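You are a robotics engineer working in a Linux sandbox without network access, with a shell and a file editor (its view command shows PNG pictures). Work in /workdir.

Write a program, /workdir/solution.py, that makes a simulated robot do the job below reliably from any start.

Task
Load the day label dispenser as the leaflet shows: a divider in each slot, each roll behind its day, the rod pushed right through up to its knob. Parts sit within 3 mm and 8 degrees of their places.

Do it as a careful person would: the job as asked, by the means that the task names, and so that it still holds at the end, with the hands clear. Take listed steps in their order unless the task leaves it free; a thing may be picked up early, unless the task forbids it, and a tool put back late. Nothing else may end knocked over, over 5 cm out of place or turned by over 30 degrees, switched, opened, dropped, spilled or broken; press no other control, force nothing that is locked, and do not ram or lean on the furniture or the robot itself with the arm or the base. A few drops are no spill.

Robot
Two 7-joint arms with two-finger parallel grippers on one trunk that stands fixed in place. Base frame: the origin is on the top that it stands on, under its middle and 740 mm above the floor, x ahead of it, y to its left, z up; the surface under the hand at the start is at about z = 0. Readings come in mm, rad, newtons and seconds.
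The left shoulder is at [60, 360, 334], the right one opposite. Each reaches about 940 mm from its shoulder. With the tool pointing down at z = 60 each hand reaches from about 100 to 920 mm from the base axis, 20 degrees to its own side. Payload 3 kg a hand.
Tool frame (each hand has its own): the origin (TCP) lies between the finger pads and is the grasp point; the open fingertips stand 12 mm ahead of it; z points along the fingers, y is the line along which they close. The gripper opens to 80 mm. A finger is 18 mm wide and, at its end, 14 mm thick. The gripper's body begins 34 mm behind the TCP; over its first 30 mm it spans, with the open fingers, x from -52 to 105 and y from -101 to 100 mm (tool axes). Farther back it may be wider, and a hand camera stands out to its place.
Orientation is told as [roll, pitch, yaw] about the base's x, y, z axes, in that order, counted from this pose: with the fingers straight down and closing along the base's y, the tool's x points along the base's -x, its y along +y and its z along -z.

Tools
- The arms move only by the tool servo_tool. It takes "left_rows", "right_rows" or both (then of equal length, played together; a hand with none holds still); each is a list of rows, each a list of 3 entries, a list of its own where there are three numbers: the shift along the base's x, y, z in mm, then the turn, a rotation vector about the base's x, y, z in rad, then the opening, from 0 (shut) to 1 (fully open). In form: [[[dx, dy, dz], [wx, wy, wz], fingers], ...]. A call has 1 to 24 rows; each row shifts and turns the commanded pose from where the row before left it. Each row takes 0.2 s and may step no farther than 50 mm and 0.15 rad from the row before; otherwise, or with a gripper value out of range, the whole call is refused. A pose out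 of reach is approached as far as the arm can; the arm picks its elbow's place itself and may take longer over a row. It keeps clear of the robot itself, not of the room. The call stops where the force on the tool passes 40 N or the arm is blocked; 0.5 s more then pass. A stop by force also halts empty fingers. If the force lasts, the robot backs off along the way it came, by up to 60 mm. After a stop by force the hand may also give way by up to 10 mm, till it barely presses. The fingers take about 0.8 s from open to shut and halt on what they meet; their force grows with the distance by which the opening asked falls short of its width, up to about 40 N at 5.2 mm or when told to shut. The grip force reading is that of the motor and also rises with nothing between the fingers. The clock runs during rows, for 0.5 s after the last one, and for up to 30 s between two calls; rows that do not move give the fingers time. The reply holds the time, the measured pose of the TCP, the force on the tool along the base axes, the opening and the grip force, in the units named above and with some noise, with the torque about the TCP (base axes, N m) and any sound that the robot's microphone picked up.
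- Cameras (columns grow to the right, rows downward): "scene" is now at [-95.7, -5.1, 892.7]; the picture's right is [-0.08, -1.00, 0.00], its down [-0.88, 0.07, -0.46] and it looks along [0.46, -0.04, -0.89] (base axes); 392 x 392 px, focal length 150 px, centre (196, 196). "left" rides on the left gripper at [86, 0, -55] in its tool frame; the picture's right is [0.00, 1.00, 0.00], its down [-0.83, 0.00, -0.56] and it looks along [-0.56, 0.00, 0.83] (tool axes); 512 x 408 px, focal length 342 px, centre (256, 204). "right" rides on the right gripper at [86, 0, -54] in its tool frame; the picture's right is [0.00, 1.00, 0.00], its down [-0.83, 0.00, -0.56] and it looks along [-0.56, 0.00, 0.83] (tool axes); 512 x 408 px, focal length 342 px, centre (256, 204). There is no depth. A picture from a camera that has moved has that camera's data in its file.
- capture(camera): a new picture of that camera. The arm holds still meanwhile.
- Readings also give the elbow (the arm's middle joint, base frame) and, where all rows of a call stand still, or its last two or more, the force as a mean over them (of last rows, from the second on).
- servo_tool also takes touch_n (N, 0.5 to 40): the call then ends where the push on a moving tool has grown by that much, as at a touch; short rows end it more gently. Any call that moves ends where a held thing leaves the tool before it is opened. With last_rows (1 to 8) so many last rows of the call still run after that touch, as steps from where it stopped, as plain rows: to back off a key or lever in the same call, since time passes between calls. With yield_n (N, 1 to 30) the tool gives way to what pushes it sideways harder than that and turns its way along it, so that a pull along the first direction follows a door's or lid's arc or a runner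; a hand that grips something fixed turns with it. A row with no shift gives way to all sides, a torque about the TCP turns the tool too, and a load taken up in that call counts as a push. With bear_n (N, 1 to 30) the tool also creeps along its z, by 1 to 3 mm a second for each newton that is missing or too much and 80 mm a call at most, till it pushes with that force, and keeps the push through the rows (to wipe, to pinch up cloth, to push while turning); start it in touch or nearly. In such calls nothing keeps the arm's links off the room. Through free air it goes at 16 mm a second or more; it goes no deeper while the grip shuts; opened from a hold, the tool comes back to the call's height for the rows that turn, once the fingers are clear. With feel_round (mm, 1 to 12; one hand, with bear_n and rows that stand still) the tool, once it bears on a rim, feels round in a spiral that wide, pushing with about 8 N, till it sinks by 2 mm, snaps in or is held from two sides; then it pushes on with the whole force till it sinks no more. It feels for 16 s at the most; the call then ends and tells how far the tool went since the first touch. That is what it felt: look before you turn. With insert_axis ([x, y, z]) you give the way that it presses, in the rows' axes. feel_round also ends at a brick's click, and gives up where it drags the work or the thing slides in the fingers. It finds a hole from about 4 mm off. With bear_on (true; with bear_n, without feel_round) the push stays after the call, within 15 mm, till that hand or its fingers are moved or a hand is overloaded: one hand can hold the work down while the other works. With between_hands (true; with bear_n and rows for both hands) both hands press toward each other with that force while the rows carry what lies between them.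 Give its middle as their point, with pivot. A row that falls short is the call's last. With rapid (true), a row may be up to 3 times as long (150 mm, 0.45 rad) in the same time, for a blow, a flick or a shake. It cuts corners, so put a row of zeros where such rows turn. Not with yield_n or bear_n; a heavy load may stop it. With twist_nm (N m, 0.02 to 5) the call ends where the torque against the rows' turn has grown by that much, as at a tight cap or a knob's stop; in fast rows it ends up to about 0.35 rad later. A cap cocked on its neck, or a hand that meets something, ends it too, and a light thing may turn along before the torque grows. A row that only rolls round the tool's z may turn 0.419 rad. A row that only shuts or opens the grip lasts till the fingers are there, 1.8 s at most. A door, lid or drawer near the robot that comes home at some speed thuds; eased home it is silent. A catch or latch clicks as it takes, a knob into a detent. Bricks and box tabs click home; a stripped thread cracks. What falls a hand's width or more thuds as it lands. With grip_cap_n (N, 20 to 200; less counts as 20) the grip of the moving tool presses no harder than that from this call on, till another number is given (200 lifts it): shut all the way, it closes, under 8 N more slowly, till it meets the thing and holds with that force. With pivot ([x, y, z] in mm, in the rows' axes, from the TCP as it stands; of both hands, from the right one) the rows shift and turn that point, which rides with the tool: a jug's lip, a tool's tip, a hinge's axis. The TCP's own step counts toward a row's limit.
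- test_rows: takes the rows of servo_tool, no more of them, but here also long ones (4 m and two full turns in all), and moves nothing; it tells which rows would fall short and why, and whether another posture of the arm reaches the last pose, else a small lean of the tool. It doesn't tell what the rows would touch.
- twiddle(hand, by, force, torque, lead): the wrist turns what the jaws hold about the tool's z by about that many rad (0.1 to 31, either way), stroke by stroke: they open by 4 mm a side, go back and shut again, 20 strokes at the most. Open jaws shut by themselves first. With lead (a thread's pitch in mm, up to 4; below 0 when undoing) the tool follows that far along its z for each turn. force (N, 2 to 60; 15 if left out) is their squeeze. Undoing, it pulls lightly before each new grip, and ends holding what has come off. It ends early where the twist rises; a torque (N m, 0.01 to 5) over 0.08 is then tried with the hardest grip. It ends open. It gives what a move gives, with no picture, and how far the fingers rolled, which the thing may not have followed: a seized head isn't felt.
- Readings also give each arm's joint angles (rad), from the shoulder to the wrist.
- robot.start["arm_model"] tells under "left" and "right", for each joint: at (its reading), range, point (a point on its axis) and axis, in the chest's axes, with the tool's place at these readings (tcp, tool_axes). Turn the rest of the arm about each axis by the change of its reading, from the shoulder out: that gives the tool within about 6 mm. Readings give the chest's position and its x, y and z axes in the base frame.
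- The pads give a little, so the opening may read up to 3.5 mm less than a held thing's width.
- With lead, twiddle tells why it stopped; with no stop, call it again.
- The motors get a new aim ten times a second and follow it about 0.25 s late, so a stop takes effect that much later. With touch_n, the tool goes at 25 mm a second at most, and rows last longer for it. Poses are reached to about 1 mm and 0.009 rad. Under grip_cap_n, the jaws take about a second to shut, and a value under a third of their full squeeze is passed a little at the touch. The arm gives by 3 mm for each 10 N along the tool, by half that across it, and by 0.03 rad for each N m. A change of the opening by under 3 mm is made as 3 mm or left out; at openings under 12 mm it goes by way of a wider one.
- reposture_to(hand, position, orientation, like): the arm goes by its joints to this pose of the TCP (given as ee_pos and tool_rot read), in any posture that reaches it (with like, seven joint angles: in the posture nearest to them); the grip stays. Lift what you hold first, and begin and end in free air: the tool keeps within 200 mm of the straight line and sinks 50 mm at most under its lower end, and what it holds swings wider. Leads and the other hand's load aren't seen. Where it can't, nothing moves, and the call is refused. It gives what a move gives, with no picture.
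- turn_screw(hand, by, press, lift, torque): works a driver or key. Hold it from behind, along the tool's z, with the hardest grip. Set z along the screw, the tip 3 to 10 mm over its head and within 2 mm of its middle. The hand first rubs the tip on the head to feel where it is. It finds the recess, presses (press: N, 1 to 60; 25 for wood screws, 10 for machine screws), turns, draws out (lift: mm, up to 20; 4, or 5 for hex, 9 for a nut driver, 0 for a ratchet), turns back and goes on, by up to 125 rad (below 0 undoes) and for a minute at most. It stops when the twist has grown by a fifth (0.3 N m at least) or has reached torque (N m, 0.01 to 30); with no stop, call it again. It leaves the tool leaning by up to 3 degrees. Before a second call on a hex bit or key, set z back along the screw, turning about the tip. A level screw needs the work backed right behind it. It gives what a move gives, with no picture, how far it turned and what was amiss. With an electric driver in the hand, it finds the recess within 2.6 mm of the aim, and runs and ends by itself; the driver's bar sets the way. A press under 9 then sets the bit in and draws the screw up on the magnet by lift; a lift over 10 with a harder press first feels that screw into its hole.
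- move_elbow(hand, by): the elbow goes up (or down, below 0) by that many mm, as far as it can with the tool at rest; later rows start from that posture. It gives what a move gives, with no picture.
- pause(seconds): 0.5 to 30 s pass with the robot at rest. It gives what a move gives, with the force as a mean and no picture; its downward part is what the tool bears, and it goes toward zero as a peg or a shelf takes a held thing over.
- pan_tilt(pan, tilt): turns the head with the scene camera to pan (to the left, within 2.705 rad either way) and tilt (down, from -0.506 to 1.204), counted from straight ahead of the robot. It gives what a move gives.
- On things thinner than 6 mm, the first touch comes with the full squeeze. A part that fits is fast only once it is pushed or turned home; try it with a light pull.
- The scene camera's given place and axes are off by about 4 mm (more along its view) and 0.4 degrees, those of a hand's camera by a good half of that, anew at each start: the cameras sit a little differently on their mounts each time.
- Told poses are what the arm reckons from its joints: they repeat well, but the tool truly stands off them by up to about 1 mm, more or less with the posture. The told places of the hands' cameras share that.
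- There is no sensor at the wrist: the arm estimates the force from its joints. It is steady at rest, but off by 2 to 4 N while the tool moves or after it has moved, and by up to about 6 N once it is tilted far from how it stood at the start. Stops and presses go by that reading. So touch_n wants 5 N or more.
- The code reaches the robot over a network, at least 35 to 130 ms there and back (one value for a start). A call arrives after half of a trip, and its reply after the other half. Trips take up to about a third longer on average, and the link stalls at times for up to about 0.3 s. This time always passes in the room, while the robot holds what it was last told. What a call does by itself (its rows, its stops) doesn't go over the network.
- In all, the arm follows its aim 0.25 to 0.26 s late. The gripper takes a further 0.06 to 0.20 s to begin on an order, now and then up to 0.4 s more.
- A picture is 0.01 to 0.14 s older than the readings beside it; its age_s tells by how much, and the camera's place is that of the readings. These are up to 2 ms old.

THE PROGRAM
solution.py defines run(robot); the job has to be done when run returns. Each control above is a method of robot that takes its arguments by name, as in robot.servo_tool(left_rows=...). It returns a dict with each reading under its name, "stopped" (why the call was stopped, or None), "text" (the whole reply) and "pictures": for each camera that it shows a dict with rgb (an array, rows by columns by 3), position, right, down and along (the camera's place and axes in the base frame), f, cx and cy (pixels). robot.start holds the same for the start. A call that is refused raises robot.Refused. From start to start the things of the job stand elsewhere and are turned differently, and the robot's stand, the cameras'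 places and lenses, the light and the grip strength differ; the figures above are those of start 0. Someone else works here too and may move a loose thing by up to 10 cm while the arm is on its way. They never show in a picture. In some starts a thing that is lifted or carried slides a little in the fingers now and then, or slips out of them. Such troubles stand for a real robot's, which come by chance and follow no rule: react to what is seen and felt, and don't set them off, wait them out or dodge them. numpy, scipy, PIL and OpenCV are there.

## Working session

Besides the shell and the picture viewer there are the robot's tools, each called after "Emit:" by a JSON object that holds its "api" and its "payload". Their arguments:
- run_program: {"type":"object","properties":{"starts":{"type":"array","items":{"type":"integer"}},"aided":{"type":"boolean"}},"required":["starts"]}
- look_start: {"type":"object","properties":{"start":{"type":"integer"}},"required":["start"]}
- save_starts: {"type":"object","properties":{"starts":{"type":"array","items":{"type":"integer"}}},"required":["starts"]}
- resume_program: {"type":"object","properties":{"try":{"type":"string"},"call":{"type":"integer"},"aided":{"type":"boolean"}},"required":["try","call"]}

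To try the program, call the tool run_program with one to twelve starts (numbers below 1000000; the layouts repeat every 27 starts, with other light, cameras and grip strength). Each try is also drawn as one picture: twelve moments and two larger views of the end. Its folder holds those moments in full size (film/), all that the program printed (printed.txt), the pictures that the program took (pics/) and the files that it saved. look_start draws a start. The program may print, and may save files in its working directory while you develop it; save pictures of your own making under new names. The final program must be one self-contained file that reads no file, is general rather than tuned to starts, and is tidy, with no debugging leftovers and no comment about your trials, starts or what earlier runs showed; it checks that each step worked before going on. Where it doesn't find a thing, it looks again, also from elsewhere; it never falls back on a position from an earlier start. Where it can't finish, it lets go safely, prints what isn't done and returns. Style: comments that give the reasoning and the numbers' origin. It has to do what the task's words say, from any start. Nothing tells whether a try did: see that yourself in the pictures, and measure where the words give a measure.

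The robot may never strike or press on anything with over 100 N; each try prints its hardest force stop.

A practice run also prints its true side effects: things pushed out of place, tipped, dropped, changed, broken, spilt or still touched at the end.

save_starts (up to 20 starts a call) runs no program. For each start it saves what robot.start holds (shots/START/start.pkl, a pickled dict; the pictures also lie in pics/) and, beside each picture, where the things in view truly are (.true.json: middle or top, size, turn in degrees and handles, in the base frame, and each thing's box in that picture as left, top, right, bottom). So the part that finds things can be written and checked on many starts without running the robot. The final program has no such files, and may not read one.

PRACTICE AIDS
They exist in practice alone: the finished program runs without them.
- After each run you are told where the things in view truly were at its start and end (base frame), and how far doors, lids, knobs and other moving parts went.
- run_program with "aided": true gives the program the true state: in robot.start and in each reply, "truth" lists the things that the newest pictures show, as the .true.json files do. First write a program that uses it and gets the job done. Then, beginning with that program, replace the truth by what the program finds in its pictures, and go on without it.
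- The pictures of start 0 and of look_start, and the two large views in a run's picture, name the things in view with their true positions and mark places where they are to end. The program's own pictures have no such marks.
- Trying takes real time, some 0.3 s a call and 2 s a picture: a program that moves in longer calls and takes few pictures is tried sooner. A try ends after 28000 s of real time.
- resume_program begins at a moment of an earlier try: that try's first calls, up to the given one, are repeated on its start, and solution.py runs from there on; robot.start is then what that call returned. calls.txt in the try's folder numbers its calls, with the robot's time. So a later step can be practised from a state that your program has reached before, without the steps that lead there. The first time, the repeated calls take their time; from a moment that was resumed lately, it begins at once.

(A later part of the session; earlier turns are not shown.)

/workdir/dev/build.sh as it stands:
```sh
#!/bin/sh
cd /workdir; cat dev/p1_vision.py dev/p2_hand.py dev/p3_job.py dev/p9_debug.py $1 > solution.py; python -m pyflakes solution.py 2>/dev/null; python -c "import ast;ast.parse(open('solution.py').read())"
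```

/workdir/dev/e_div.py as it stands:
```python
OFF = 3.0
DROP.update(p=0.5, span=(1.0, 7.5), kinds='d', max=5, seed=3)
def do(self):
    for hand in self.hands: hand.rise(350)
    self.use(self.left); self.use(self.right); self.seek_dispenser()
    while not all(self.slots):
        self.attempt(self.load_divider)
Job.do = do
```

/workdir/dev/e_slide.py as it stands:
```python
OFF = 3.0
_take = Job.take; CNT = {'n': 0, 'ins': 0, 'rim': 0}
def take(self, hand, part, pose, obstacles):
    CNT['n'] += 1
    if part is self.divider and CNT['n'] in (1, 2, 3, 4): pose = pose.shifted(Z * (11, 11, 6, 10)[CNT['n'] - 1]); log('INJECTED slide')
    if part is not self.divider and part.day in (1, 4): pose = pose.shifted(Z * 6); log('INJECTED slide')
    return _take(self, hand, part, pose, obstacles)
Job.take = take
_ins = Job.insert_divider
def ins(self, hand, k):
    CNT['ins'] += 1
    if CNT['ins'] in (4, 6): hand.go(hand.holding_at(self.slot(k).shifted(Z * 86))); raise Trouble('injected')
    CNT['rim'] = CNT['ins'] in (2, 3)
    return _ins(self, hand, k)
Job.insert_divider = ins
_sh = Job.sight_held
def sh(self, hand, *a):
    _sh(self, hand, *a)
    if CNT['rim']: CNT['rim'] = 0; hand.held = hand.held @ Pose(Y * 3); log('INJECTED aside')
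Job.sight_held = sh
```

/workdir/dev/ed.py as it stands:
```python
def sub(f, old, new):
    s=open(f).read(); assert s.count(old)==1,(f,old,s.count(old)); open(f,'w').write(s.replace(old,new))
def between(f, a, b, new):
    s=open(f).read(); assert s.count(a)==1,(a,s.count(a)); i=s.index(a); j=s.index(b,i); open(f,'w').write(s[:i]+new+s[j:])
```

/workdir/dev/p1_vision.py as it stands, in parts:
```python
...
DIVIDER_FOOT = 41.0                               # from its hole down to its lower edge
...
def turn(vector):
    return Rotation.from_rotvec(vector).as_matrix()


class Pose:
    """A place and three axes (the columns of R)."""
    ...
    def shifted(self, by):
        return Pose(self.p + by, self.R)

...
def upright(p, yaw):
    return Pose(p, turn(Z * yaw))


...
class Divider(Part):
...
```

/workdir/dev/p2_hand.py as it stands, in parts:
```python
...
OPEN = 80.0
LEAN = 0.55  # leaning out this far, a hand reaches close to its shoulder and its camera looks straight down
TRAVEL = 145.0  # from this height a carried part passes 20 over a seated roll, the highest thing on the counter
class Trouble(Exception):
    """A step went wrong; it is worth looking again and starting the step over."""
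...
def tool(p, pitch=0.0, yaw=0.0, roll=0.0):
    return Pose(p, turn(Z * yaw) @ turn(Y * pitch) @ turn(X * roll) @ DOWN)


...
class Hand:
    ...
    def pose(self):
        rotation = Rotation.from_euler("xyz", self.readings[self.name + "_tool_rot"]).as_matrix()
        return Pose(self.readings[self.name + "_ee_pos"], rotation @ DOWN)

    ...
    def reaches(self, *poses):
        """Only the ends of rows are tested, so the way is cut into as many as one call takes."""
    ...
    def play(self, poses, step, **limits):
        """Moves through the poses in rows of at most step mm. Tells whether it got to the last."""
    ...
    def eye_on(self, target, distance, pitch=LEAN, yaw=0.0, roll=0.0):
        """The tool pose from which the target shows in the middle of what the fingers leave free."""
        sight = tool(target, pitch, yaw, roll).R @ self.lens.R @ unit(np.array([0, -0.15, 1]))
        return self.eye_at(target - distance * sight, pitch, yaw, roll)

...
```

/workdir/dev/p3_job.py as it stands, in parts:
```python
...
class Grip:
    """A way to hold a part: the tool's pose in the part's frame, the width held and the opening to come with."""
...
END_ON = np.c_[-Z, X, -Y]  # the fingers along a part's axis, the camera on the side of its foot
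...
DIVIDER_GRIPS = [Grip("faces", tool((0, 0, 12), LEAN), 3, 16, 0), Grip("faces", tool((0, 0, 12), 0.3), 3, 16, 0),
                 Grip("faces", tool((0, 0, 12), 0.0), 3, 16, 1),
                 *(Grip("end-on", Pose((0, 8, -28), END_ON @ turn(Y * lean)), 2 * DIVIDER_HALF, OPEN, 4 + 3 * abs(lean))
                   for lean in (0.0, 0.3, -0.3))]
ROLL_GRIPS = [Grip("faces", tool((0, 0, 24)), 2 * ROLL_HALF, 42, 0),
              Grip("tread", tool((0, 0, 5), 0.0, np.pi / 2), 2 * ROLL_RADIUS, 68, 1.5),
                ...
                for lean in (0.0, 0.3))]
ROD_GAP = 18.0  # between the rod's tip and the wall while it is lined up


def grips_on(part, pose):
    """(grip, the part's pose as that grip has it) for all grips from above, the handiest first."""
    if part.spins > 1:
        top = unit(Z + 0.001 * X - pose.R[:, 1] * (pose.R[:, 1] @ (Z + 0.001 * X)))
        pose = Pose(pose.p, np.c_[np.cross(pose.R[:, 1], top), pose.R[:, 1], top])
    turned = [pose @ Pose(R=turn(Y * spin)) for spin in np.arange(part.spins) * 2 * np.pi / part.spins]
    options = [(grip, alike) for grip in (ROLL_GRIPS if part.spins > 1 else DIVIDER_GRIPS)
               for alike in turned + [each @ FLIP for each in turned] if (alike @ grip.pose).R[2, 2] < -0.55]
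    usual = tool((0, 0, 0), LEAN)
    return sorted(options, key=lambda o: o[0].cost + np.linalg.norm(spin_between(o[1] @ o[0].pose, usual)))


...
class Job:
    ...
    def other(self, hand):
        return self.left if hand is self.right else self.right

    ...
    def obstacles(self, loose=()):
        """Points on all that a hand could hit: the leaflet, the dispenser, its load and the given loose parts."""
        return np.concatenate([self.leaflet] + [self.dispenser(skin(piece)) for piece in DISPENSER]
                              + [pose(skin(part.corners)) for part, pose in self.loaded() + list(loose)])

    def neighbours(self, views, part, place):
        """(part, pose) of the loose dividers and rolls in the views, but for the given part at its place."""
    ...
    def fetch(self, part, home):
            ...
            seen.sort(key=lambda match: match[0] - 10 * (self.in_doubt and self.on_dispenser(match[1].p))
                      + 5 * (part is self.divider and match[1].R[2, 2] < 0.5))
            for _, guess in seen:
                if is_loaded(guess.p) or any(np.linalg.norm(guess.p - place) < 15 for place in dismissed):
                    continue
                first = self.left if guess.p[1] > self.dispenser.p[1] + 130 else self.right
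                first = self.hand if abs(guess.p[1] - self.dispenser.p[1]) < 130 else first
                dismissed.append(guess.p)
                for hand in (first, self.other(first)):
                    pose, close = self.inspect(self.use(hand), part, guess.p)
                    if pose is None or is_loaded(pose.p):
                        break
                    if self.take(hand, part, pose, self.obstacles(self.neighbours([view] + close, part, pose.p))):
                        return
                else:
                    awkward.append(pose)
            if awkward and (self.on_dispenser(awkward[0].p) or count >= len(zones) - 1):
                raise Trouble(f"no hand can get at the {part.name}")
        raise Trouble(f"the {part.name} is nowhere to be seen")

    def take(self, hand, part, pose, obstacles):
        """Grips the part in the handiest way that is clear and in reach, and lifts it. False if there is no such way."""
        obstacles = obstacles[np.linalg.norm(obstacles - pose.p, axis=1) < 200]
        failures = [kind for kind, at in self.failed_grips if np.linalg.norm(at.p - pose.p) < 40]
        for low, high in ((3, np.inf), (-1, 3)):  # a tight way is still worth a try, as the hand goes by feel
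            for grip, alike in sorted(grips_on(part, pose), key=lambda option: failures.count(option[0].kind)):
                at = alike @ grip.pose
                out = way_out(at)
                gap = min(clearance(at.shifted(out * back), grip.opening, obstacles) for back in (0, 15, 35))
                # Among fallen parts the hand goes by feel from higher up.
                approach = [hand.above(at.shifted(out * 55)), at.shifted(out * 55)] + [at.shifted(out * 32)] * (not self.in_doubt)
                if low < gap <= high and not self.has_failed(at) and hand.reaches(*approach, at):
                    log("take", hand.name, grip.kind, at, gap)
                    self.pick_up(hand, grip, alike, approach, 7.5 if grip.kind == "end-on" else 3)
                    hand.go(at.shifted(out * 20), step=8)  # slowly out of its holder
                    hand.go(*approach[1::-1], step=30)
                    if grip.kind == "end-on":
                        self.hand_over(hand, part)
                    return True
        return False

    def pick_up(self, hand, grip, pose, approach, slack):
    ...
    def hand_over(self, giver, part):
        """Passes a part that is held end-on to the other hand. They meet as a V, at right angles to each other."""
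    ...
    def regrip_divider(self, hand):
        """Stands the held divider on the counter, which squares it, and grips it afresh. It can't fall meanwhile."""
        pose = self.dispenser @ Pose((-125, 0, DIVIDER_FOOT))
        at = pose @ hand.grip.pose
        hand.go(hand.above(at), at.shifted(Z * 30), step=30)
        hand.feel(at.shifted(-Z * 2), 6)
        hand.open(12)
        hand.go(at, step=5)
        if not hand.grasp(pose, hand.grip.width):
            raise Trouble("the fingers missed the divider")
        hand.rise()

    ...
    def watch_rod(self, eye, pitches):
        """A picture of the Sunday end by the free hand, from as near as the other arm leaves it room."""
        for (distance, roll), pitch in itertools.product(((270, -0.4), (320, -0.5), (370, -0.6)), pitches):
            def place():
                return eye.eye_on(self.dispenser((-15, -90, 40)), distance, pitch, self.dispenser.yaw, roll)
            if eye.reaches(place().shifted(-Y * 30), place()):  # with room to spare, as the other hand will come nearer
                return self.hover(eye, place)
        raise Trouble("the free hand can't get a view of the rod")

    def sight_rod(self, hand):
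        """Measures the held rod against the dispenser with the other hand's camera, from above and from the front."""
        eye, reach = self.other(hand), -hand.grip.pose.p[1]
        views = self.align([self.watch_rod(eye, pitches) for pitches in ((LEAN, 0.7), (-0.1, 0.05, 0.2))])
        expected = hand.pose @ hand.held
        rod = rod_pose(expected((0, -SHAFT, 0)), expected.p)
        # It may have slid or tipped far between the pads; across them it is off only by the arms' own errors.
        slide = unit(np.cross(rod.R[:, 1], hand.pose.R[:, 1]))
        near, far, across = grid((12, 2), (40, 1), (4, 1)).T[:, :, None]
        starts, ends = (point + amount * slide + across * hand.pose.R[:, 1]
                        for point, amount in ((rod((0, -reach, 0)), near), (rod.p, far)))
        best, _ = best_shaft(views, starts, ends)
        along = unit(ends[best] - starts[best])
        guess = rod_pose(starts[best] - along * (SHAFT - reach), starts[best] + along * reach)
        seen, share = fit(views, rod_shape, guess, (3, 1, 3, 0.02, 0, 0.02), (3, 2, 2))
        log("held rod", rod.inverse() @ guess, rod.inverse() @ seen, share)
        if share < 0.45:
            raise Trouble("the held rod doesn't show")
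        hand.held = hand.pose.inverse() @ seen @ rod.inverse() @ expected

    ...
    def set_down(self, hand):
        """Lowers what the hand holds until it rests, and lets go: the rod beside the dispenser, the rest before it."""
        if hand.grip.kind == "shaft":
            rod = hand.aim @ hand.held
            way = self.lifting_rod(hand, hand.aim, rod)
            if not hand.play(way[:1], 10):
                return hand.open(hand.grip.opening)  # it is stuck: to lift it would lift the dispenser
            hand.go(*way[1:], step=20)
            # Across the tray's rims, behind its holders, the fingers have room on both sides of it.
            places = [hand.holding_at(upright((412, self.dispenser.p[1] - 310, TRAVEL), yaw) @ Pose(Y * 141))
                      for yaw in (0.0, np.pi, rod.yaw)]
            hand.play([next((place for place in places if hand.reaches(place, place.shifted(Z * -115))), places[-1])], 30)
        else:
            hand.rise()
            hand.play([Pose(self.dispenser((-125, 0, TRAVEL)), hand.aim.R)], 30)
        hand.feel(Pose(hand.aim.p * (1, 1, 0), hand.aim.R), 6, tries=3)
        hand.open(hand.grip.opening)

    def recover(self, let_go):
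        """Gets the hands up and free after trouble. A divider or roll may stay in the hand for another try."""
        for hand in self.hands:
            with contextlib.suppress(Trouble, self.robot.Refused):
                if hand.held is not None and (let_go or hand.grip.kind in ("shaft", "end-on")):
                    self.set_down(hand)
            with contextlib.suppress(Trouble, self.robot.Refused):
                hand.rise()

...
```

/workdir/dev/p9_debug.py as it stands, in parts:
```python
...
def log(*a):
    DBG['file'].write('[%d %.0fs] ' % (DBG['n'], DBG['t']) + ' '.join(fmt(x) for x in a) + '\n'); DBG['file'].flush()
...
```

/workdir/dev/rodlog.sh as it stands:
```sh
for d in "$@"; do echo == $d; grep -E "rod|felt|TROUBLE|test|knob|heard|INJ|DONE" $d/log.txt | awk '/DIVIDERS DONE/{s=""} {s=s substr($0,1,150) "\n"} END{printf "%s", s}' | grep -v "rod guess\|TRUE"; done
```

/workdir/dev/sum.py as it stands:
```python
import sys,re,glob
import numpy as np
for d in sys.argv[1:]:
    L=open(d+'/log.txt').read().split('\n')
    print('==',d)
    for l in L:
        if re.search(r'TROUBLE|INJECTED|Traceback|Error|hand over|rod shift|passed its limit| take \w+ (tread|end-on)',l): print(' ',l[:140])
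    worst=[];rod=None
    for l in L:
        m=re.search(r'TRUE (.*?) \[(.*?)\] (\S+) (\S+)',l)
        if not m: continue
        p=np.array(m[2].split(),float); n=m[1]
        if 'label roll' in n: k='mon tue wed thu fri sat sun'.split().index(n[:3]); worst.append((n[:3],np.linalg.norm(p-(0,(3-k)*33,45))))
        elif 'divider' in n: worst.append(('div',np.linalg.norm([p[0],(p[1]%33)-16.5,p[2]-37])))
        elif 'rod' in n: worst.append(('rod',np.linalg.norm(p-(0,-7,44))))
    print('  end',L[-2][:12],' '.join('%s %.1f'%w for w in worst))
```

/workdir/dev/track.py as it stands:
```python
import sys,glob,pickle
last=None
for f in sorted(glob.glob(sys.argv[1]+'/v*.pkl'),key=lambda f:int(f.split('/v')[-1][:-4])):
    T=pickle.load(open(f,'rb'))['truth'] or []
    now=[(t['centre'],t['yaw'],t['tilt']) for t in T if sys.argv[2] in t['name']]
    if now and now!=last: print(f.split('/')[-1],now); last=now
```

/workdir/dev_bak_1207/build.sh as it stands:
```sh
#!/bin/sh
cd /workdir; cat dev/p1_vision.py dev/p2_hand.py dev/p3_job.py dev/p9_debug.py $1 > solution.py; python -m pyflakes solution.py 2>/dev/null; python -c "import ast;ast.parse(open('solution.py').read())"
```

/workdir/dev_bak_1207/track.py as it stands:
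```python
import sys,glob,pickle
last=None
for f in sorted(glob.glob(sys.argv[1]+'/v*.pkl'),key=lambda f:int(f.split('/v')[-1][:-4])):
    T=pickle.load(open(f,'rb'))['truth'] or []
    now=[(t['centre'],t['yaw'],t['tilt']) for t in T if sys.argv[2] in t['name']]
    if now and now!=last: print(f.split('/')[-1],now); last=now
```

```bash
cd /workdir; sh dev/rodlog.sh runs/038_*; python dev/track.py runs/038_* rod
```

```text
== runs/038_start203
[21 364s] rod <[ 107.91 -557.26   15.67] [ -0.06  -0.08 105.28]> 6.83 0.82
[23 364s] rod plan <[  -0. -172.    0.] [ 127.28 -127.28   -0.  ]> 0.00
[27 374s] felt 8.48
[29 377s] TROUBLE the fingers missed the part
[42 390s] rod <[ 108.12 -557.15   16.66] [  0.2    0.26 105.25]> 6.78 0.76
[44 390s] rod plan <[   0. -195.    0.] [-127.28  127.28   -0.  ]> 0.00
[48 399s] felt 8.59
[50 402s] TROUBLE the fingers missed the part
[63 415s] rod <[ 108.5  -557.02   14.9 ] [  0.02   0.02 105.29]> 6.80 0.81
[64 415s]    test right hand would fall short: row 12, 13, 14, 15 (row 12: joint 3, 4, 7 at its end (1 is at the shoulder); short by 4.0 mm and 0.07 r
[66 415s] rod plan <[   0. -218.    0.] [-127.28 -127.28   -0.  ]> 0.00
[68 421s] felt 1.38
[77 436s] held rod <[ 0.02 -0.01  4.  ] [ 0.53 -0.   -0.  ]> <[0.04 0.97 2.81] [ 0.41 -0.    0.11]> 0.90
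[84 441s] held rod <[-0.   -0.01  2.  ] [0.53 0.   0.  ]> <[-0.02  0.18 -0.15] [ 0.04 -0.    0.06]> 0.90
[87 443s] rod in 0.64 0.04
[90 455s] rod fed 1.37
[97 464s] knob [58.9909 58.6316] 0.15 -192.11 48.35
[101 474s] rod pushed 0.00 1.70
[107 482s] knob [0.3534 0.6226] 0.01 -136.88 46.06
v006.pkl [([243.0, -518.0, 17.0], 15.0, 1)]
v074.pkl [([378.0, -374.0, 44.0], -82.0, 1)]
v081.pkl [([378.0, -374.0, 43.0], -82.0, 0)]
v084.pkl [([377.0, -374.0, 43.0], -82.0, 0)]
v087.pkl [([372.0, -342.0, 44.0], -82.0, 0)]
v095.pkl [([347.0, -161.0, 43.0], -82.0, 1)]
v105.pkl [([339.0, -104.0, 44.0], -82.0, 0)]
```

```bash
cd /workdir; grep -n -B3 -A2 "passed its limit\|over 40\|limit" runs/038_*/log.txt | cut -c1-230 | head -20; grep -n '   !' runs/038_*/log.txt | cut -c1-200 | head -20; sed -n '375,440p' runs/037_start203/calls.txt | awk '{printf "%s %s %s; ", $1,$2,substr($4,1,4)}'
```

```text
20-[63 415s] rod <[ 108.5  -557.02   14.9 ] [  0.02   0.02 105.29]> 6.80 0.81
21-[64 415s]    test right hand would fall short: row 12, 13, 14, 15 (row 12: joint 3, 4, 7 at its end (1 is at the shoulder); short by 4.0 mm and 0.07 rad; another postur
22-[66 415s] rod plan <[   0. -218.    0.] [-127.28 -127.28   -0.  ]> 0.00
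23:[68 421s]    ! ['stopped in row 6 (right hand): the force on the tool passed its limit at 40 N (the reading'] [0.0, 0.2, 0.9] [319.2, -499.3, 16.1]
24-[68 421s] felt 1.38
25-[74 434s] dispenser <[338.34 -95.74  -1.46] [0.   0.   8.23]> 1.00
4:[26 373s]    ! ['stopped in row 7 (right hand): the force on the tool changed by as much as was asked; the '] [-0.8, 0.5, 0.4] [274.2, -511.2, 24.4]
5:[27 374s]    ! ['stopped in row 2 (right hand): the force on the tool changed by as much as was asked; the '] [-0.9, 1.2, 0.5] [274.3, -511.6, 24.4]
13:[47 398s]    ! ['stopped in row 6 (right hand): the force on the tool changed by as much as was asked; the '] [-0.5, 1.0, 1.5] [295.7, -507.1, 24.4]
14:[48 399s]    ! ['stopped in row 2 (right hand): the force on the tool changed by as much as was asked; the '] [-0.3, 0.2, 1.5] [295.7, -507.0, 24.2]
23:[68 421s]    ! ['stopped in row 6 (right hand): the force on the tool passed its limit at 40 N (the reading'] [0.0, 0.2, 0.9] [319.2, -499.3, 16.1]
375 401.6 serv; 376 401.6 capt; 377 401.7 test; 378 403.3 serv; 379 403.3 capt; 380 404.9 serv; 381 404.9 capt; 382 405.1 test; 383 405.1 test; 384 405.2 test; 385 408.6 serv; 386 410.4 serv; 387 411.5 serv; 388 413.0 serv; 389 418.2 serv; 390 418.2 test; 391 421.7 serv; 392 421.7 capt; 393 421.8 test; 394 421.8 test; 395 421.9 test; 396 421.9 test; 397 421.9 test; 398 422.0 test; 399 422.0 test; 400 422.1 test; 401 422.1 test; 402 422.9 serv; 403 424.6 serv; 404 424.6 test; 405 425.6 serv; 406 431.1 serv; 407 432.0 serv; 408 433.0 serv; 409 434.5 serv; 410 437.8 serv; 411 441.8 serv; 412 441.8 capt; 413 443.0 serv; 414 443.0 capt; 415 443.1 test; 416 445.2 serv; 417 445.3 capt; 418 445.4 test; 419 446.3 serv; 420 446.4 capt; 421 447.9 serv; 422 447.9 capt; 423 448.2 test; 424 448.2 test;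 425 452.8 serv; 426 454.5 serv; 427 455.6 serv; 428 457.0 serv; 429 460.8 serv; 430 460.9 test; 431 464.2 serv; 432 464.2 capt; 433 464.3 test; 434 466.3 serv; 435 466.3 capt; 436 467.4 serv; 437 467.5 test; 438 469.4 serv; 439 469.5 capt; 440 469.6 test; 
```

```bash
cd /workdir; cat > dev/e_w.py <<'E'
OFF = 3.0
def do(self):
    self.dispenser = upright((338.5, -96, 0), np.radians(8)); eye = self.left
    log(self.right.pose, self.left.pose)
    for k in ('left_joint angles', 'right_joint angles', 'left_elbow', 'right_elbow'): log(k, eye.readings[k])
    for (distance, roll), pitch in itertools.product(((270, -0.4), (320, -0.5), (370, -0.6)), (-0.1, 0.2, 0.35)):
        p = eye.eye_on(self.dispenser((-15, -90, 40)), distance, pitch, self.dispenser.yaw, roll)
        log(distance, pitch, np.round(p.p), eye.reaches(p), eye.reaches(p.shifted(-Y * 30), p))
    raise SystemExit
Job.do = do
Job.park = lambda *a: None
_in = Hand.__init__
E
sed -i 's/    raise SystemExit//' dev/e_w.py; sh dev/build.sh dev/e_w.py
```

```text
(no output)
```

Emit:
{"api": "resume_program", "payload": {"try": "037_start203", "call": 392}}

```text
start 203: the program ran to its end; ended at 423 s after 19 calls; force stops 0; side effects: dots rod is still touched; picture: runs/039_start203/film.png
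truly, at the start (base frame, mm): day label dispenser middle [330.0, -98.0, 33.0], turned -82.0 degrees; monday label roll middle [357.0, 198.0, 31.0], turned -90.0 degrees; tuesday label roll middle [232.0, 186.0, 31.0], turned -90.0 degrees; wednesday label roll middle [232.0, 302.0, 31.0], turned -90.0 degrees; thursday label roll middle [357.0, 136.0, 31.0], turned -90.0 degrees; friday label roll middle [232.0, 244.0, 31.0], turned -90.0 degrees; saturday label roll middle [357.0, 260.0, 31.0], turned -90.0 degrees; sunday label roll middle [232.0, 128.0, 31.0], turned -90.0 degrees; roll divider middle [232.0, -295.0, 36.0], turned -90.0 degrees; roll divider middle [232.0, -345.0, 36.0], turned -90.0 degrees; roll divider middle [232.0, -395.0, 36.0], turned -90.0 degrees; roll divider middle [347.0, -295.0, 36.0], turned -90.0 degrees; roll divider middle [347.0, -345.0, 36.0], turned -90.0 degrees; roll divider middle [347.0, -395.0, 36.0], turned -90.0 degrees; dispenser rod middle [243.0, -518.0, 17.0], turned 15.0 degrees; day label leaflet middle [597.0, -90.0, 133.0], turned -90.0 degrees
truly, at the end (base frame, mm): day label dispenser middle [330.0, -98.0, 33.0], turned -82.0 degrees; monday label roll middle [323.0, 1.0, 45.0], turned -82.0 degrees; tuesday label roll middle [330.0, -30.0, 45.0], turned -82.0 degrees; wednesday label roll middle [334.0, -64.0, 45.0], turned -82.0 degrees; thursday label roll middle [339.0, -97.0, 45.0], turned -82.0 degrees; friday label roll middle [342.0, -129.0, 45.0], turned -82.0 degrees; saturday label roll middle [346.0, -162.0, 45.0], turned -81.0 degrees; sunday label roll middle [353.0, -194.0, 45.0], turned -82.0 degrees; roll divider middle [340.0, -113.0, 37.0], turned -82.0 degrees; roll divider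 middle [345.0, -146.0, 37.0], turned -82.0 degrees; roll divider middle [335.0, -81.0, 37.0], turned -82.0 degrees; roll divider middle [349.0, -178.0, 37.0], turned -82.0 degrees; roll divider middle [331.0, -48.0, 37.0], turned -82.0 degrees; roll divider middle [327.0, -15.0, 37.0], turned -82.0 degrees; dispenser rod middle [377.0, -375.0, 43.0], turned -82.0 degrees; black divider tray middle [327.0, -396.0, 10.0], turned -90.0 degrees
The dispenser is loaded.
```

```bash
cd /workdir; cut -c1-175 runs/039_*/log.txt | uniq -f2
```

```text
[1 0s] <[ 387.7 -451.    43.5] [118.26 135.51  -0.43]> <[ 388.3 -106.   204.9] [  18.59 -146.08   32.33]>
[1 0s] left_joint angles [-0.447, 0.862, 1.323, 2.182, -0.251, 0.7, 1.199]
[1 0s] right_joint angles [1.386, 1.012, -1.253, 2.728, 1.602, 0.934, 0.175]
[1 0s] left_elbow [322.8, 397.1, 524.1]
[1 0s] right_elbow [188.9, -98.0, 480.0]
[2 0s]    test left hand would fall short: row 2, 3 (row 2: the arm would meet the other arm; short by 13.0 mm and 0.07 rad; no clear posture reaches the last pose f
[3 0s]    test left hand would fall short: row 2, 3, 4 (row 2: the arm would meet the other arm; short by 28.0 mm and 0.14 rad; no clear posture reaches the last pos
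[3 0s] 270 -0.10 [ 276. -121.  211.] False False
[5 0s]    test left hand would fall short: row 2, 3 (row 2: the arm would meet the other arm; short by 26.0 mm and 0.122 rad; no clear posture reaches the last pose 
[5 0s] 270 0.20 [ 328. -114.  218.] True False
[7 0s]    test left hand would fall short: row 1 (row 1: the arm would meet the other arm; short by 6.0 mm and 0.017 rad; another posture of the arm reaches the last
[7 0s] 270 0.35 [ 354. -110.  216.] True False
[8 0s]    test left hand would fall short: row 2, 3 (row 2: the arm would meet the other arm; short by 12.0 mm and 0.052 rad; no clear posture reaches the last pose 
[9 0s]    test left hand would fall short: row 2, 3, 4 (row 2: the arm would meet the other arm; short by 28.0 mm and 0.122 rad; no clear posture reaches the last po
[9 0s] 320 -0.10 [246. -86. 240.] False False
[11 0s]    test left hand would fall short: row 2 (row 2: the arm would meet the other arm; short by 25.0 mm and 0.105 rad; another posture of the arm reaches the las
[11 0s] 320 0.20 [308. -77. 253.] True False
[13 0s] 320 0.35 [339. -73. 253.] True True
[14 0s]    test left hand would fall short: row 3, 4 (row 3: the arm would meet the other arm; short by 27.0 mm and 0.105 rad; no clear posture reaches the last pose 
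[15 0s]    test left hand would fall short: row 3, 4, 5 (row 3: the arm would meet the other arm; short by 42.0 mm and 0.157 rad; no clear posture reaches the last po
[15 0s] 370 -0.10 [216. -44. 262.] False False
[17 0s]    test left hand would fall short: row 3 (row 3: the arm would meet the other arm; short by 25.0 mm and 0.07 rad; another posture of the arm reaches the last
[17 0s] 370 0.20 [285. -35. 282.] True False
[19 0s] 370 0.35 [321. -30. 283.] True True
```

```bash
cd /workdir/dev; python - <<'E'
from ed import *
sub('p3_job.py','''ROLL_GRIPS = [''','''# A fallen divider that offers none of these is taken any way round, only to be laid where there is room.
ODD_GRIPS = [*(Grip("odd", Pose((0, 8, z), turn(Y * spin) @ END_ON @ turn(Y * lean)), width, OPEN, 10 + 3 * abs(lean))
               for spin, z, width in ((np.pi, -28, 66), (np.pi / 2, -9, 64), (-np.pi / 2, -9, 64))
               for lean in (0.0, 0.3, -0.3)),
             *(Grip("odd", Pose((0, 0, -9), turn(Y * spin)) @ tool((0, 0, 20)), 3, 16, 10)
               for spin in np.arange(1, 12) * np.pi / 6)]
ROLL_GRIPS = [''')
sub('p3_job.py','def grips_on(part, pose):','def grips_on(part, pose, odd):')
sub('p3_job.py','(ROLL_GRIPS if part.spins > 1 else DIVIDER_GRIPS)','(ROLL_GRIPS if part.spins > 1 else DIVIDER_GRIPS + ODD_GRIPS * odd)')
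sub('p3_job.py','''                for hand in (first, self.other(first)):
''','''                for hand, odd in ((first, False), (self.other(first), True), (first, True)):
''')
sub('p3_job.py','''                    if self.take(hand, part, pose, self.obstacles(self.neighbours([view] + close, part, pose.p))):''','''                    obstacles = self.obstacles(self.neighbours([view] + close, part, pose.p))
                    if self.take(hand, part, pose, obstacles, odd):''')
sub('p3_job.py','def take(self, hand, part, pose, obstacles):','def take(self, hand, part, pose, obstacles, odd):')
sub('p3_job.py','sorted(grips_on(part, pose), key','sorted(grips_on(part, pose, odd), key')
sub('p3_job.py','''7.5 if grip.kind == "end-on" else 3)''','''3 if grip.kind in ("faces", "tread") else 7.5)''')
sub('p3_job.py','''                        self.hand_over(hand, part)
                    return True''','''                        self.hand_over(hand, part)
                    elif grip.kind == "odd":
                        raise Trouble("the divider has to be laid elsewhere first")
                    return True''')
sub('p3_job.py','''hand.grip.kind in ("shaft", "end-on")''','''hand.grip.kind not in ("faces", "tread")''')
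sub('p3_job.py','''            hand.play([Pose(self.dispenser((-125, 0, TRAVEL)), hand.aim.R)], 30)
''','''            # A divider held by its faces is set down aslant: standing, it would hardly show against the counter.
            slant = tool((0, 0, 0), LEAN, 0.0, 0.25).R if hand.grip.width == Divider.thickness else hand.aim.R
            hand.play([Pose(self.dispenser(SPARE_PLACE + Z * TRAVEL), slant)], 30)
''')
sub('p3_job.py','''self.dispenser @ Pose((-125, 0, DIVIDER_FOOT))''','''self.dispenser @ Pose(SPARE_PLACE + Z * DIVIDER_FOOT)''')
sub('p3_job.py','''ROD_GAP = 18.0''','''SPARE_PLACE = np.array([-125.0, 0, 0])  # in front of the dispenser, where the counter is free and both hands reach
ROD_GAP = 18.0''')
sub('p3_job.py','''        for (distance, roll), pitch in itertools.product(((270, -0.4), (320, -0.5), (370, -0.6)), pitches):''','''        for pitch, (distance, roll) in itertools.product(pitches, ((270, -0.4), (320, -0.5), (370, -0.6))):''')
sub('p3_job.py','(-0.1, 0.05, 0.2))','(-0.1, 0.05, 0.2, 0.35))')
sub('e_slide.py','def take(self, hand, part, pose, obstacles):','def take(self, hand, part, pose, obstacles, odd):')
sub('e_slide.py','pose, obstacles)\nJob','pose, obstacles, odd)\nJob')
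E
grep -n "kind = " p9_debug.py; cd ..; sed -i 's/max=5, seed=3/max=4, seed=11/; s/span=(1.0, 7.5)/span=(0.8, 7.0)/' dev/e_div.py; sh dev/build.sh dev/e_div.py; sed -i 's/take \\w+ (tread|end-on)/take \\w+ (tread|end-on|odd)/' dev/sum.py
```

```text
63:    kind = 'd' if self.width < 5 else 'x' if self.width < 12 else 'r' if self.width < 30 else 'o'
```

Emit:
{"api": "run_program", "payload": {"starts": [2,7,10,16,11,25], "aided": true}}

```text
start 2: the program ran to its end; ended at 1257 s after 991 calls; force stops 2, the hardest at 40 N; side effects: none; picture: runs/040_start2/film.png
truly, at the start (base frame, mm): day label dispenser middle [304.0, -99.0, 33.0], turned -94.0 degrees; monday label roll middle [357.0, 198.0, 31.0], turned -90.0 degrees; tuesday label roll middle [232.0, 186.0, 31.0], turned -90.0 degrees; wednesday label roll middle [232.0, 302.0, 31.0], turned -90.0 degrees; thursday label roll middle [357.0, 136.0, 31.0], turned -90.0 degrees; friday label roll middle [232.0, 244.0, 31.0], turned -90.0 degrees; saturday label roll middle [357.0, 260.0, 31.0], turned -90.0 degrees; sunday label roll middle [232.0, 128.0, 31.0], turned -90.0 degrees; roll divider middle [232.0, -295.0, 36.0], turned -90.0 degrees; roll divider middle [232.0, -345.0, 36.0], turned -90.0 degrees; roll divider middle [232.0, -395.0, 36.0], turned -90.0 degrees; roll divider middle [347.0, -345.0, 36.0], turned -90.0 degrees; roll divider middle [347.0, -395.0, 36.0], turned -90.0 degrees; dispenser rod middle [327.0, -470.0, 18.0], turned 180.0 degrees; day label leaflet middle [597.0, -90.0, 133.0], turned -90.0 degrees; black divider tray middle [327.0, -395.0, 10.0], turned -90.0 degrees
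truly, at the end (base frame, mm): day label dispenser middle [304.0, -99.0, 33.0], turned -94.0 degrees; monday label roll middle [357.0, 198.0, 31.0], turned -90.0 degrees; tuesday label roll middle [232.0, 186.0, 31.0], turned -90.0 degrees; wednesday label roll middle [232.0, 302.0, 31.0], turned -90.0 degrees; thursday label roll middle [357.0, 136.0, 31.0], turned -90.0 degrees; friday label roll middle [232.0, 244.0, 31.0], turned -90.0 degrees; saturday label roll middle [357.0, 260.0, 31.0], turned -90.0 degrees; sunday label roll middle [232.0, 128.0, 31.0], turned -90.0 degrees; roll divider middle [313.0, -83.0, 37.0], turned -94.0 degrees; roll divider middle [304.0, -152.0, 26.0], turned -4.0 degrees; roll divider middle [311.0, -116.0, 37.0], turned -94.0 degrees; roll divider middle [316.0, -50.0, 37.0], turned -94.0 degrees; roll divider middle [389.0, -34.0, 17.0], turned 171.0 degrees; dispenser rod middle [327.0, -469.0, 18.0], turned 180.0 degrees; black divider tray middle [327.0, -394.0, 10.0], turned -90.0 degrees; white roll tray middle [327.0, 215.0, 6.0], turned -90.0 degrees
Trouble: the part slipped out of the fingers.
Trouble: the right hand ran into something.
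Trouble: the right hand didn't get where it was sent.
Trouble: the part slipped out of the fingers.
Trouble: the part slipped out of the fingers.
Trouble: no hand can get at the divider.
Trouble: the divider doesn't sit in its slot.
Trouble: no hand can get at the divider.
Trouble: the divider doesn't sit in its slot.
Trouble: no hand can get at the divider.
Trouble: no hand can get at the divider.
Trouble: no hand can get at the divider.
Trouble: no hand can get at the divider.
Trouble: no hand can get at the divider.
Trouble: no hand can get at the divider.
Trouble: no hand can get at the divider.
Trouble: no hand can get at the divider.
Trouble: no hand can get at the divider.
Trouble: no hand can get at the divider.
Trouble: no hand can get at the divider.
Trouble: no hand can get at the divider.
Trouble: no hand can get at the divider.
Trouble: no hand can get at the divider.
Trouble: no hand can get at the divider.
Trouble: no hand can get at the divider.
Giving up: a step failed time after time. Not in place: divider 5, divider 6, Monday roll, Tuesday roll, Wednesday roll, Thursday roll, Friday roll, Saturday roll, Sunday roll, rod.

start 7: the program ran to its end; ended at 575 s after 500 calls; force stops 0; side effects: none; picture: runs/040_start7/film.png
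truly, at the start (base frame, mm): day label dispenser middle [300.0, -98.0, 33.0], turned -84.0 degrees; monday label roll middle [357.0, 198.0, 31.0], turned -90.0 degrees; tuesday label roll middle [232.0, 186.0, 31.0], turned -90.0 degrees; wednesday label roll middle [232.0, 302.0, 31.0], turned -90.0 degrees; thursday label roll middle [357.0, 136.0, 31.0], turned -90.0 degrees; friday label roll middle [232.0, 244.0, 31.0], turned -90.0 degrees; saturday label roll middle [357.0, 260.0, 31.0], turned -90.0 degrees; sunday label roll middle [232.0, 128.0, 31.0], turned -90.0 degrees; roll divider middle [232.0, -295.0, 36.0], turned -90.0 degrees; roll divider middle [232.0, -345.0, 36.0], turned -90.0 degrees; roll divider middle [232.0, -395.0, 36.0], turned -90.0 degrees; roll divider middle [347.0, -295.0, 36.0], turned -90.0 degrees; roll divider middle [347.0, -345.0, 36.0], turned -90.0 degrees; roll divider middle [347.0, -395.0, 36.0], turned -90.0 degrees; dispenser rod middle [327.0, -470.0, 18.0], turned 180.0 degrees; day label leaflet middle [597.0, -90.0, 133.0], turned -90.0 degrees
truly, at the end (base frame, mm): day label dispenser middle [300.0, -98.0, 33.0], turned -84.0 degrees; monday label roll middle [357.0, 198.0, 31.0], turned -90.0 degrees; tuesday label roll middle [232.0, 186.0, 31.0], turned -90.0 degrees; wednesday label roll middle [232.0, 302.0, 31.0], turned -90.0 degrees; thursday label roll middle [357.0, 136.0, 31.0], turned -90.0 degrees; friday label roll middle [232.0, 244.0, 31.0], turned -90.0 degrees; saturday label roll middle [357.0, 260.0, 31.0], turned -90.0 degrees; sunday label roll middle [232.0, 128.0, 31.0], turned -90.0 degrees; roll divider middle [310.0, -113.0, 37.0], turned -84.0 degrees; roll divider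 middle [306.0, -80.0, 37.0], turned -84.0 degrees; roll divider middle [314.0, -146.0, 37.0], turned -84.0 degrees; roll divider middle [318.0, -179.0, 37.0], turned -84.0 degrees; dispenser rod middle [327.0, -470.0, 18.0], turned 180.0 degrees; black divider tray middle [327.0, -395.0, 10.0], turned -90.0 degrees; white roll tray middle [327.0, 215.0, 6.0], turned -90.0 degrees
Trouble: the divider doesn't go into its slot.
Trouble: the divider doesn't go into its slot.
Trouble: the fingers missed the divider.
Trouble: the part slipped out of the fingers.
Trouble: the part slipped out of the fingers.
Trouble: the fingers missed the part.
Trouble: the divider is nowhere to be seen.
The dispenser is loaded.

start 10: the program ran to its end; ended at 131 s after 111 calls; force stops 3, the hardest at 40 N; side effects: none; picture: runs/040_start10/film.png
truly, at the start (base frame, mm): day label dispenser middle [323.0, -91.0, 33.0], turned -85.0 degrees; monday label roll middle [357.0, 198.0, 31.0], turned -90.0 degrees; tuesday label roll middle [232.0, 186.0, 31.0], turned -90.0 degrees; wednesday label roll middle [232.0, 302.0, 31.0], turned -90.0 degrees; thursday label roll middle [357.0, 136.0, 31.0], turned -90.0 degrees; friday label roll middle [232.0, 244.0, 31.0], turned -90.0 degrees; saturday label roll middle [357.0, 260.0, 31.0], turned -90.0 degrees; sunday label roll middle [232.0, 128.0, 31.0], turned -90.0 degrees; roll divider middle [232.0, -295.0, 36.0], turned -90.0 degrees; roll divider middle [232.0, -345.0, 36.0], turned -90.0 degrees; roll divider middle [232.0, -395.0, 36.0], turned -90.0 degrees; roll divider middle [347.0, -295.0, 36.0], turned -90.0 degrees; roll divider middle [347.0, -345.0, 36.0], turned -90.0 degrees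; roll divider middle [347.0, -395.0, 36.0], turned -90.0 degrees; dispenser rod middle [327.0, -470.0, 18.0], turned -180.0 degrees; day label leaflet middle [597.0, -90.0, 133.0], turned -90.0 degrees
truly, at the end (base frame, mm): day label dispenser middle [323.0, -91.0, 33.0], turned -85.0 degrees; monday label roll middle [357.0, 198.0, 31.0], turned -90.0 degrees; tuesday label roll middle [232.0, 186.0, 31.0], turned -90.0 degrees; wednesday label roll middle [232.0, 302.0, 31.0], turned -90.0 degrees; thursday label roll middle [357.0, 136.0, 31.0], turned -90.0 degrees; friday label roll middle [232.0, 244.0, 31.0], turned -90.0 degrees; saturday label roll middle [357.0, 260.0, 31.0], turned -90.0 degrees; sunday label roll middle [232.0, 128.0, 31.0], turned -90.0 degrees; roll divider middle [166.0, -132.0, 1.0], turned 47.0 degrees; roll divider middle [232.0, -395.0, 36.0], turned -90.0 degrees; roll divider middle [347.0, -295.0, 36.0], turned -90.0 degrees; roll divider middle [88.0, -62.0, 2.0], turned 100.0 degrees; roll divider middle [347.0, -395.0, 36.0], turned -90.0 degrees; dispenser rod middle [327.0, -470.0, 18.0], turned -180.0 degrees; black divider tray middle [327.0, -395.0, 10.0], turned -90.0 degrees; white roll tray middle [327.0, 215.0, 6.0], turned -90.0 degrees
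Trouble: the part slipped out of the fingers.
Trouble: the part slipped out of the fingers.
Trouble: the right hand ran into something.
Trouble: the right hand ran into something.
Trouble: the right hand ran into something.
Giving up: a step failed time after time. Not in place: divider 1, divider 2, divider 3, divider 4, divider 5, divider 6, Monday roll, Tuesday roll, Wednesday roll, Thursday roll, Friday roll, Saturday roll, Sunday roll, rod.

start 16: the program ran to its end; ended at 895 s after 726 calls; force stops 2, the hardest at 40 N; side effects: none; picture: runs/040_start16/film.png
truly, at the start (base frame, mm): day label dispenser middle [373.0, -83.0, 33.0], turned -87.0 degrees; monday label roll middle [357.0, 198.0, 31.0], turned -90.0 degrees; tuesday label roll middle [232.0, 186.0, 31.0], turned -90.0 degrees; wednesday label roll middle [232.0, 302.0, 31.0], turned -90.0 degrees; thursday label roll middle [357.0, 136.0, 31.0], turned -90.0 degrees; friday label roll middle [232.0, 244.0, 31.0], turned -90.0 degrees; saturday label roll middle [357.0, 260.0, 31.0], turned -90.0 degrees; sunday label roll middle [232.0, 128.0, 31.0], turned -90.0 degrees; roll divider middle [232.0, -345.0, 36.0], turned -90.0 degrees; roll divider middle [232.0, -395.0, 36.0], turned -90.0 degrees; roll divider middle [347.0, -345.0, 36.0], turned -90.0 degrees; dispenser rod middle [327.0, -470.0, 18.0], turned 180.0 degrees; day label leaflet middle [597.0, -90.0, 133.0], turned -90.0 degrees; white roll tray middle [327.0, 215.0, 6.0], turned -90.0 degrees; black divider tray middle [327.0, -395.0, 10.0], turned -90.0 degrees
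truly, at the end (base frame, mm): day label dispenser middle [373.0, -83.0, 33.0], turned -87.0 degrees; monday label roll middle [357.0, 198.0, 31.0], turned -90.0 degrees; tuesday label roll middle [232.0, 186.0, 31.0], turned -90.0 degrees; wednesday label roll middle [232.0, 302.0, 31.0], turned -90.0 degrees; thursday label roll middle [357.0, 136.0, 31.0], turned -90.0 degrees; friday label roll middle [232.0, 244.0, 31.0], turned -90.0 degrees; saturday label roll middle [357.0, 260.0, 31.0], turned -90.0 degrees; sunday label roll middle [232.0, 128.0, 31.0], turned -90.0 degrees; roll divider middle [381.0, -99.0, 37.0], turned -87.0 degrees; roll divider middle [384.0, -132.0, 37.0], turned 93.0 degrees; roll divider middle [381.0, -66.0, 37.0], turned 93.0 degrees; roll divider middle [386.0, -165.0, 37.0], turned -87.0 degrees; roll divider middle [378.0, -33.0, 37.0], turned -87.0 degrees; roll divider middle [377.0, 0.0, 37.0], turned -87.0 degrees; dispenser rod middle [327.0, -471.0, 18.0], turned 180.0 degrees; black divider tray middle [327.0, -396.0, 10.0], turned -90.0 degrees
Trouble: the part slipped out of the fingers.
Trouble: the part slipped out of the fingers.
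Trouble: the part slipped out of the fingers.
Trouble: the fingers missed the part.
Trouble: the fingers missed the part.
Trouble: the divider has to be laid elsewhere first.
Trouble: the part slipped out of the fingers.
Trouble: no hand can get at the divider.
Trouble: no hand can get at the divider.
Trouble: the divider has to be laid elsewhere first.
The dispenser is loaded.

start 11: the program ran to its end; ended at 430 s after 366 calls; force stops 0; side effects: none; picture: runs/040_start11/film.png
truly, at the start (base frame, mm): day label dispenser middle [369.0, 18.0, 33.0], turned -97.0 degrees; monday label roll middle [357.0, 298.0, 31.0], turned -90.0 degrees; tuesday label roll middle [232.0, 286.0, 31.0], turned -90.0 degrees; wednesday label roll middle [232.0, 402.0, 31.0], turned -90.0 degrees; thursday label roll middle [357.0, 236.0, 31.0], turned -90.0 degrees; friday label roll middle [232.0, 344.0, 31.0], turned -90.0 degrees; saturday label roll middle [357.0, 360.0, 31.0], turned -90.0 degrees; sunday label roll middle [232.0, 228.0, 31.0], turned -90.0 degrees; roll divider middle [232.0, -295.0, 36.0], turned -90.0 degrees; roll divider middle [347.0, -295.0, 36.0], turned -90.0 degrees; dispenser rod middle [327.0, -370.0, 18.0], turned 180.0 degrees; day label leaflet middle [597.0, 10.0, 133.0], turned -90.0 degrees; white roll tray middle [327.0, 315.0, 6.0], turned -90.0 degrees; black divider tray middle [327.0, -295.0, 10.0], turned -90.0 degrees
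truly, at the end (base frame, mm): day label dispenser middle [367.0, 16.0, 33.0], turned -98.0 degrees; monday label roll middle [357.0, 298.0, 31.0], turned -90.0 degrees; tuesday label roll middle [232.0, 286.0, 31.0], turned -90.0 degrees; wednesday label roll middle [232.0, 402.0, 31.0], turned -90.0 degrees; thursday label roll middle [357.0, 236.0, 31.0], turned -90.0 degrees; friday label roll middle [232.0, 344.0, 31.0], turned -90.0 degrees; saturday label roll middle [357.0, 360.0, 31.0], turned -90.0 degrees; sunday label roll middle [232.0, 228.0, 31.0], turned -90.0 degrees; roll divider middle [374.0, -2.0, 37.0], turned -98.0 degrees; roll divider middle [378.0, 31.0, 37.0], turned -98.0 degrees; roll divider middle [382.0, 64.0, 37.0], turned -98.0 degrees; roll divider middle [347.0, -195.0, 36.0], turned -90.0 degrees; roll divider middle [386.0, 97.0, 37.0], turned -98.0 degrees; roll divider middle [251.0, 57.0, 2.0], turned -91.0 degrees; dispenser rod middle [327.0, -372.0, 18.0], turned 180.0 degrees; day label leaflet middle [597.0, 10.0, 133.0], turned -90.0 degrees
Trouble: the part slipped out of the fingers.
Trouble: the part slipped out of the fingers.
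Trouble: the divider doesn't go into its slot.
Trouble: the fingers missed the part.
Trouble: the divider has to be laid elsewhere first.
Trouble: the right hand didn't get where it was sent.
Trouble: the right hand didn't get where it was sent.
Trouble: the right hand didn't get where it was sent.
Trouble: the right hand didn't get where it was sent.
Trouble: the right hand didn't get where it was sent.
Trouble: the right hand didn't get where it was sent.
Trouble: the right hand didn't get where it was sent.
Trouble: the right hand didn't get where it was sent.
Trouble: the right hand didn't get where it was sent.
Trouble: the right hand didn't get where it was sent.
Giving up: a step failed time after time. Not in place: divider 5, divider 6, Monday roll, Tuesday roll, Wednesday roll, Thursday roll, Friday roll, Saturday roll, Sunday roll, rod.

start 25: the program ran to its end; ended at 833 s after 831 calls; force stops 0; side effects: none; picture: runs/040_start25/film.png
truly, at the start (base frame, mm): day label dispenser middle [335.0, -96.0, 33.0], turned -95.0 degrees; monday label roll middle [357.0, 198.0, 31.0], turned -90.0 degrees; tuesday label roll middle [232.0, 186.0, 31.0], turned -90.0 degrees; wednesday label roll middle [232.0, 302.0, 31.0], turned -90.0 degrees; thursday label roll middle [357.0, 136.0, 31.0], turned -90.0 degrees; friday label roll middle [232.0, 244.0, 31.0], turned -90.0 degrees; saturday label roll middle [357.0, 260.0, 31.0], turned -90.0 degrees; sunday label roll middle [232.0, 128.0, 31.0], turned -90.0 degrees; roll divider middle [232.0, -295.0, 36.0], turned -90.0 degrees; roll divider middle [232.0, -345.0, 36.0], turned -90.0 degrees; roll divider middle [232.0, -395.0, 36.0], turned -90.0 degrees; roll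 divider middle [347.0, -295.0, 36.0], turned -90.0 degrees; roll divider middle [347.0, -345.0, 36.0], turned -90.0 degrees; roll divider middle [347.0, -395.0, 36.0], turned -90.0 degrees; dispenser rod middle [327.0, -470.0, 18.0], turned -180.0 degrees; day label leaflet middle [597.0, -90.0, 133.0], turned -90.0 degrees
truly, at the end (base frame, mm): day label dispenser middle [335.0, -96.0, 33.0], turned -95.0 degrees; monday label roll middle [357.0, 198.0, 31.0], turned -90.0 degrees; tuesday label roll middle [232.0, 186.0, 31.0], turned -90.0 degrees; wednesday label roll middle [232.0, 302.0, 31.0], turned -90.0 degrees; thursday label roll middle [357.0, 136.0, 31.0], turned -90.0 degrees; friday label roll middle [232.0, 244.0, 31.0], turned -90.0 degrees; saturday label roll middle [357.0, 260.0, 31.0], turned -90.0 degrees; sunday label roll middle [232.0, 128.0, 31.0], turned -90.0 degrees; roll divider middle [215.0, -316.0, 36.0], turned -83.0 degrees; roll divider middle [203.0, -151.0, 2.0], turned -45.0 degrees; dispenser rod middle [337.0, -479.0, 18.0], turned -173.0 degrees; black divider tray middle [327.0, -404.0, 10.0], turned -83.0 degrees; white roll tray middle [327.0, 215.0, 6.0], turned -90.0 degrees
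Trouble: the part slipped out of the fingers.
Trouble: the right hand didn't get where it was sent.
Trouble: the fingers missed the part.
Trouble: the divider is nowhere to be seen.
Trouble: the fingers missed the part.
Trouble: the left hand didn't get where it was sent.
Trouble: the left hand didn't get where it was sent.
Trouble: the left hand didn't get where it was sent.
Trouble: the left hand didn't get where it was sent.
Trouble: the left hand didn't get where it was sent.
Trouble: the left hand didn't get where it was sent.
Trouble: no hand can get at the divider.
Trouble: the divider has to be laid elsewhere first.
Giving up: a step failed time after time. Not in place: divider 5, divider 6, Monday roll, Tuesday roll, Wednesday roll, Thursday roll, Friday roll, Saturday roll, Sunday roll, rod.
```

```bash
cd /workdir; cat > dev/seg.sh <<'E'
# seg.sh run from to [width]
awk -v a=$2 -v b=$3 '{n=substr($1,2)+0; if (n>=a && n<=b) print}' $1/log.txt | grep -v "\] dispenser <\|\] slot " | sed -e 's/the force on the tool changed by as much as was asked; the/touch/; s/hand would fall short//; s/  */ /g' | cut -c1-${4:-190}
E
sh dev/seg.sh runs/040_start10 14 111
```

```text
[14 16s] inspect divider <[ 231.12 -294.87 46.29] [ 0. 0. 179.85]> 0.69
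[15 16s] take right faces <[ 231.12 -294.87 58.29] [ -0.19 -148.49 -0.05]> 13.40
[17 22s] felt 0.65
[22 28s] held <[ 0.88 -0.36 0. ] [0. 0. 0.03]> 0.94
[24 31s] INJECTED DROP at [321.2 -8.3 93.4]
[25 32s] TROUBLE the part slipped out of the fingers
[46 49s] inspect divider <[ 231.22 -344.92 46.53] [0. 0. 0.18]> 0.68
[47 49s] take right faces <[ 231.22 -344.92 58.53] [ 0.23 -148.49 0.06]> 13.67
[49 56s] felt 0.50
[54 62s] held <[-1.54 0.19 0. ] [ 0. 0. -0.36]> 0.92
[55 64s] INJECTED DROP at [323.8 -8. 117.6]
[56 65s] TROUBLE the part slipped out of the fingers
[77 82s] inspect divider <[ 346.24 -345.11 46.67] [0. 0. 0.29]> 0.67
[78 82s] take right faces <[ 346.24 -345.11 58.67] [ 0.37 -148.49 0.11]> 13.59
[80 89s] felt 0.68
[85 95s] held <[ 0.18 -0.05 -0. ] [ 0. -0. -0.37]> 0.93
[86 97s] ! ['stopped in row 3 (right hand): the force on the tool passed its limit at 40 N (the reading'] [-0.1, 1.0, 4.7] [324.7, -4.3, 125.2]
[87 98s] TROUBLE the right hand ran into something
[89 102s] ! ['stopped in row 7 (right hand): touch '] [0.9, -1.2, 1.2] [204.8, -101.8, 50.7]
[95 108s] held <[-2.53 -0.1 0. ] [ 0. -0. -0.08]> 0.94
[96 110s] ! ['stopped in row 3 (right hand): the force on the tool passed its limit at 40 N (the reading'] [1.2, -0.3, 3.4] [324.0, -5.4, 125.2]
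[97 111s] TROUBLE the right hand ran into something
[105 122s] held <[-5.3 -0.67 0. ] [ 0. 0. -0.57]> 0.82
[106 123s] ! ['stopped in row 3 (right hand): the force on the tool passed its limit at 40 N (the reading'] [0.4, -0.9, 4.9] [329.0, -4.3, 118.1]
[107 124s] TROUBLE the right hand ran into something
[108 126s] INJECTED DROP at [227.8 -84.4 143.6]
[111 131s] TRUE day label dispenser [-8.9 -0. 33. ] 0.00 0
[111 131s] TRUE monday label roll [ 50.2 284.9 31. ] -5.00 0
[111 131s] TRUE tuesday label roll [-75.4 283.9 31. ] -5.00 0
[111 131s] TRUE wednesday label roll [-65.3 399.4 31. ] -5.00 0
[111 131s] TRUE thursday label roll [ 44.8 223.2 31. ] -5.00 0
[111 131s] TRUE friday label roll [-70.4 341.7 31. ] -5.00 0
[111 131s] TRUE saturday label roll [ 55.6 346.7 31. ] -5.00 0
[111 131s] TRUE sunday label roll [-80.5 226.1 31. ] -5.00 0
[111 131s] TRUE roll divider [ 4.3 82.2 47. ] 0.00 25
[111 131s] TRUE roll divider [-168.9 -27.2 1. ] 132.00 90
[111 131s] TRUE roll divider [-126. -294.9 36. ] -5.00 0
[111 131s] TRUE roll divider [ -2.8 -205.3 36. ] -5.00 0
[111 131s] TRUE roll divider [-240.5 49.4 2. ] 185.00 90
[111 131s] TRUE roll divider [ -11.5 -304.9 36. ] -5.00 0
[111 131s] TRUE dispenser rod [ -37.9 -377.9 18. ] -95.00 0
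```

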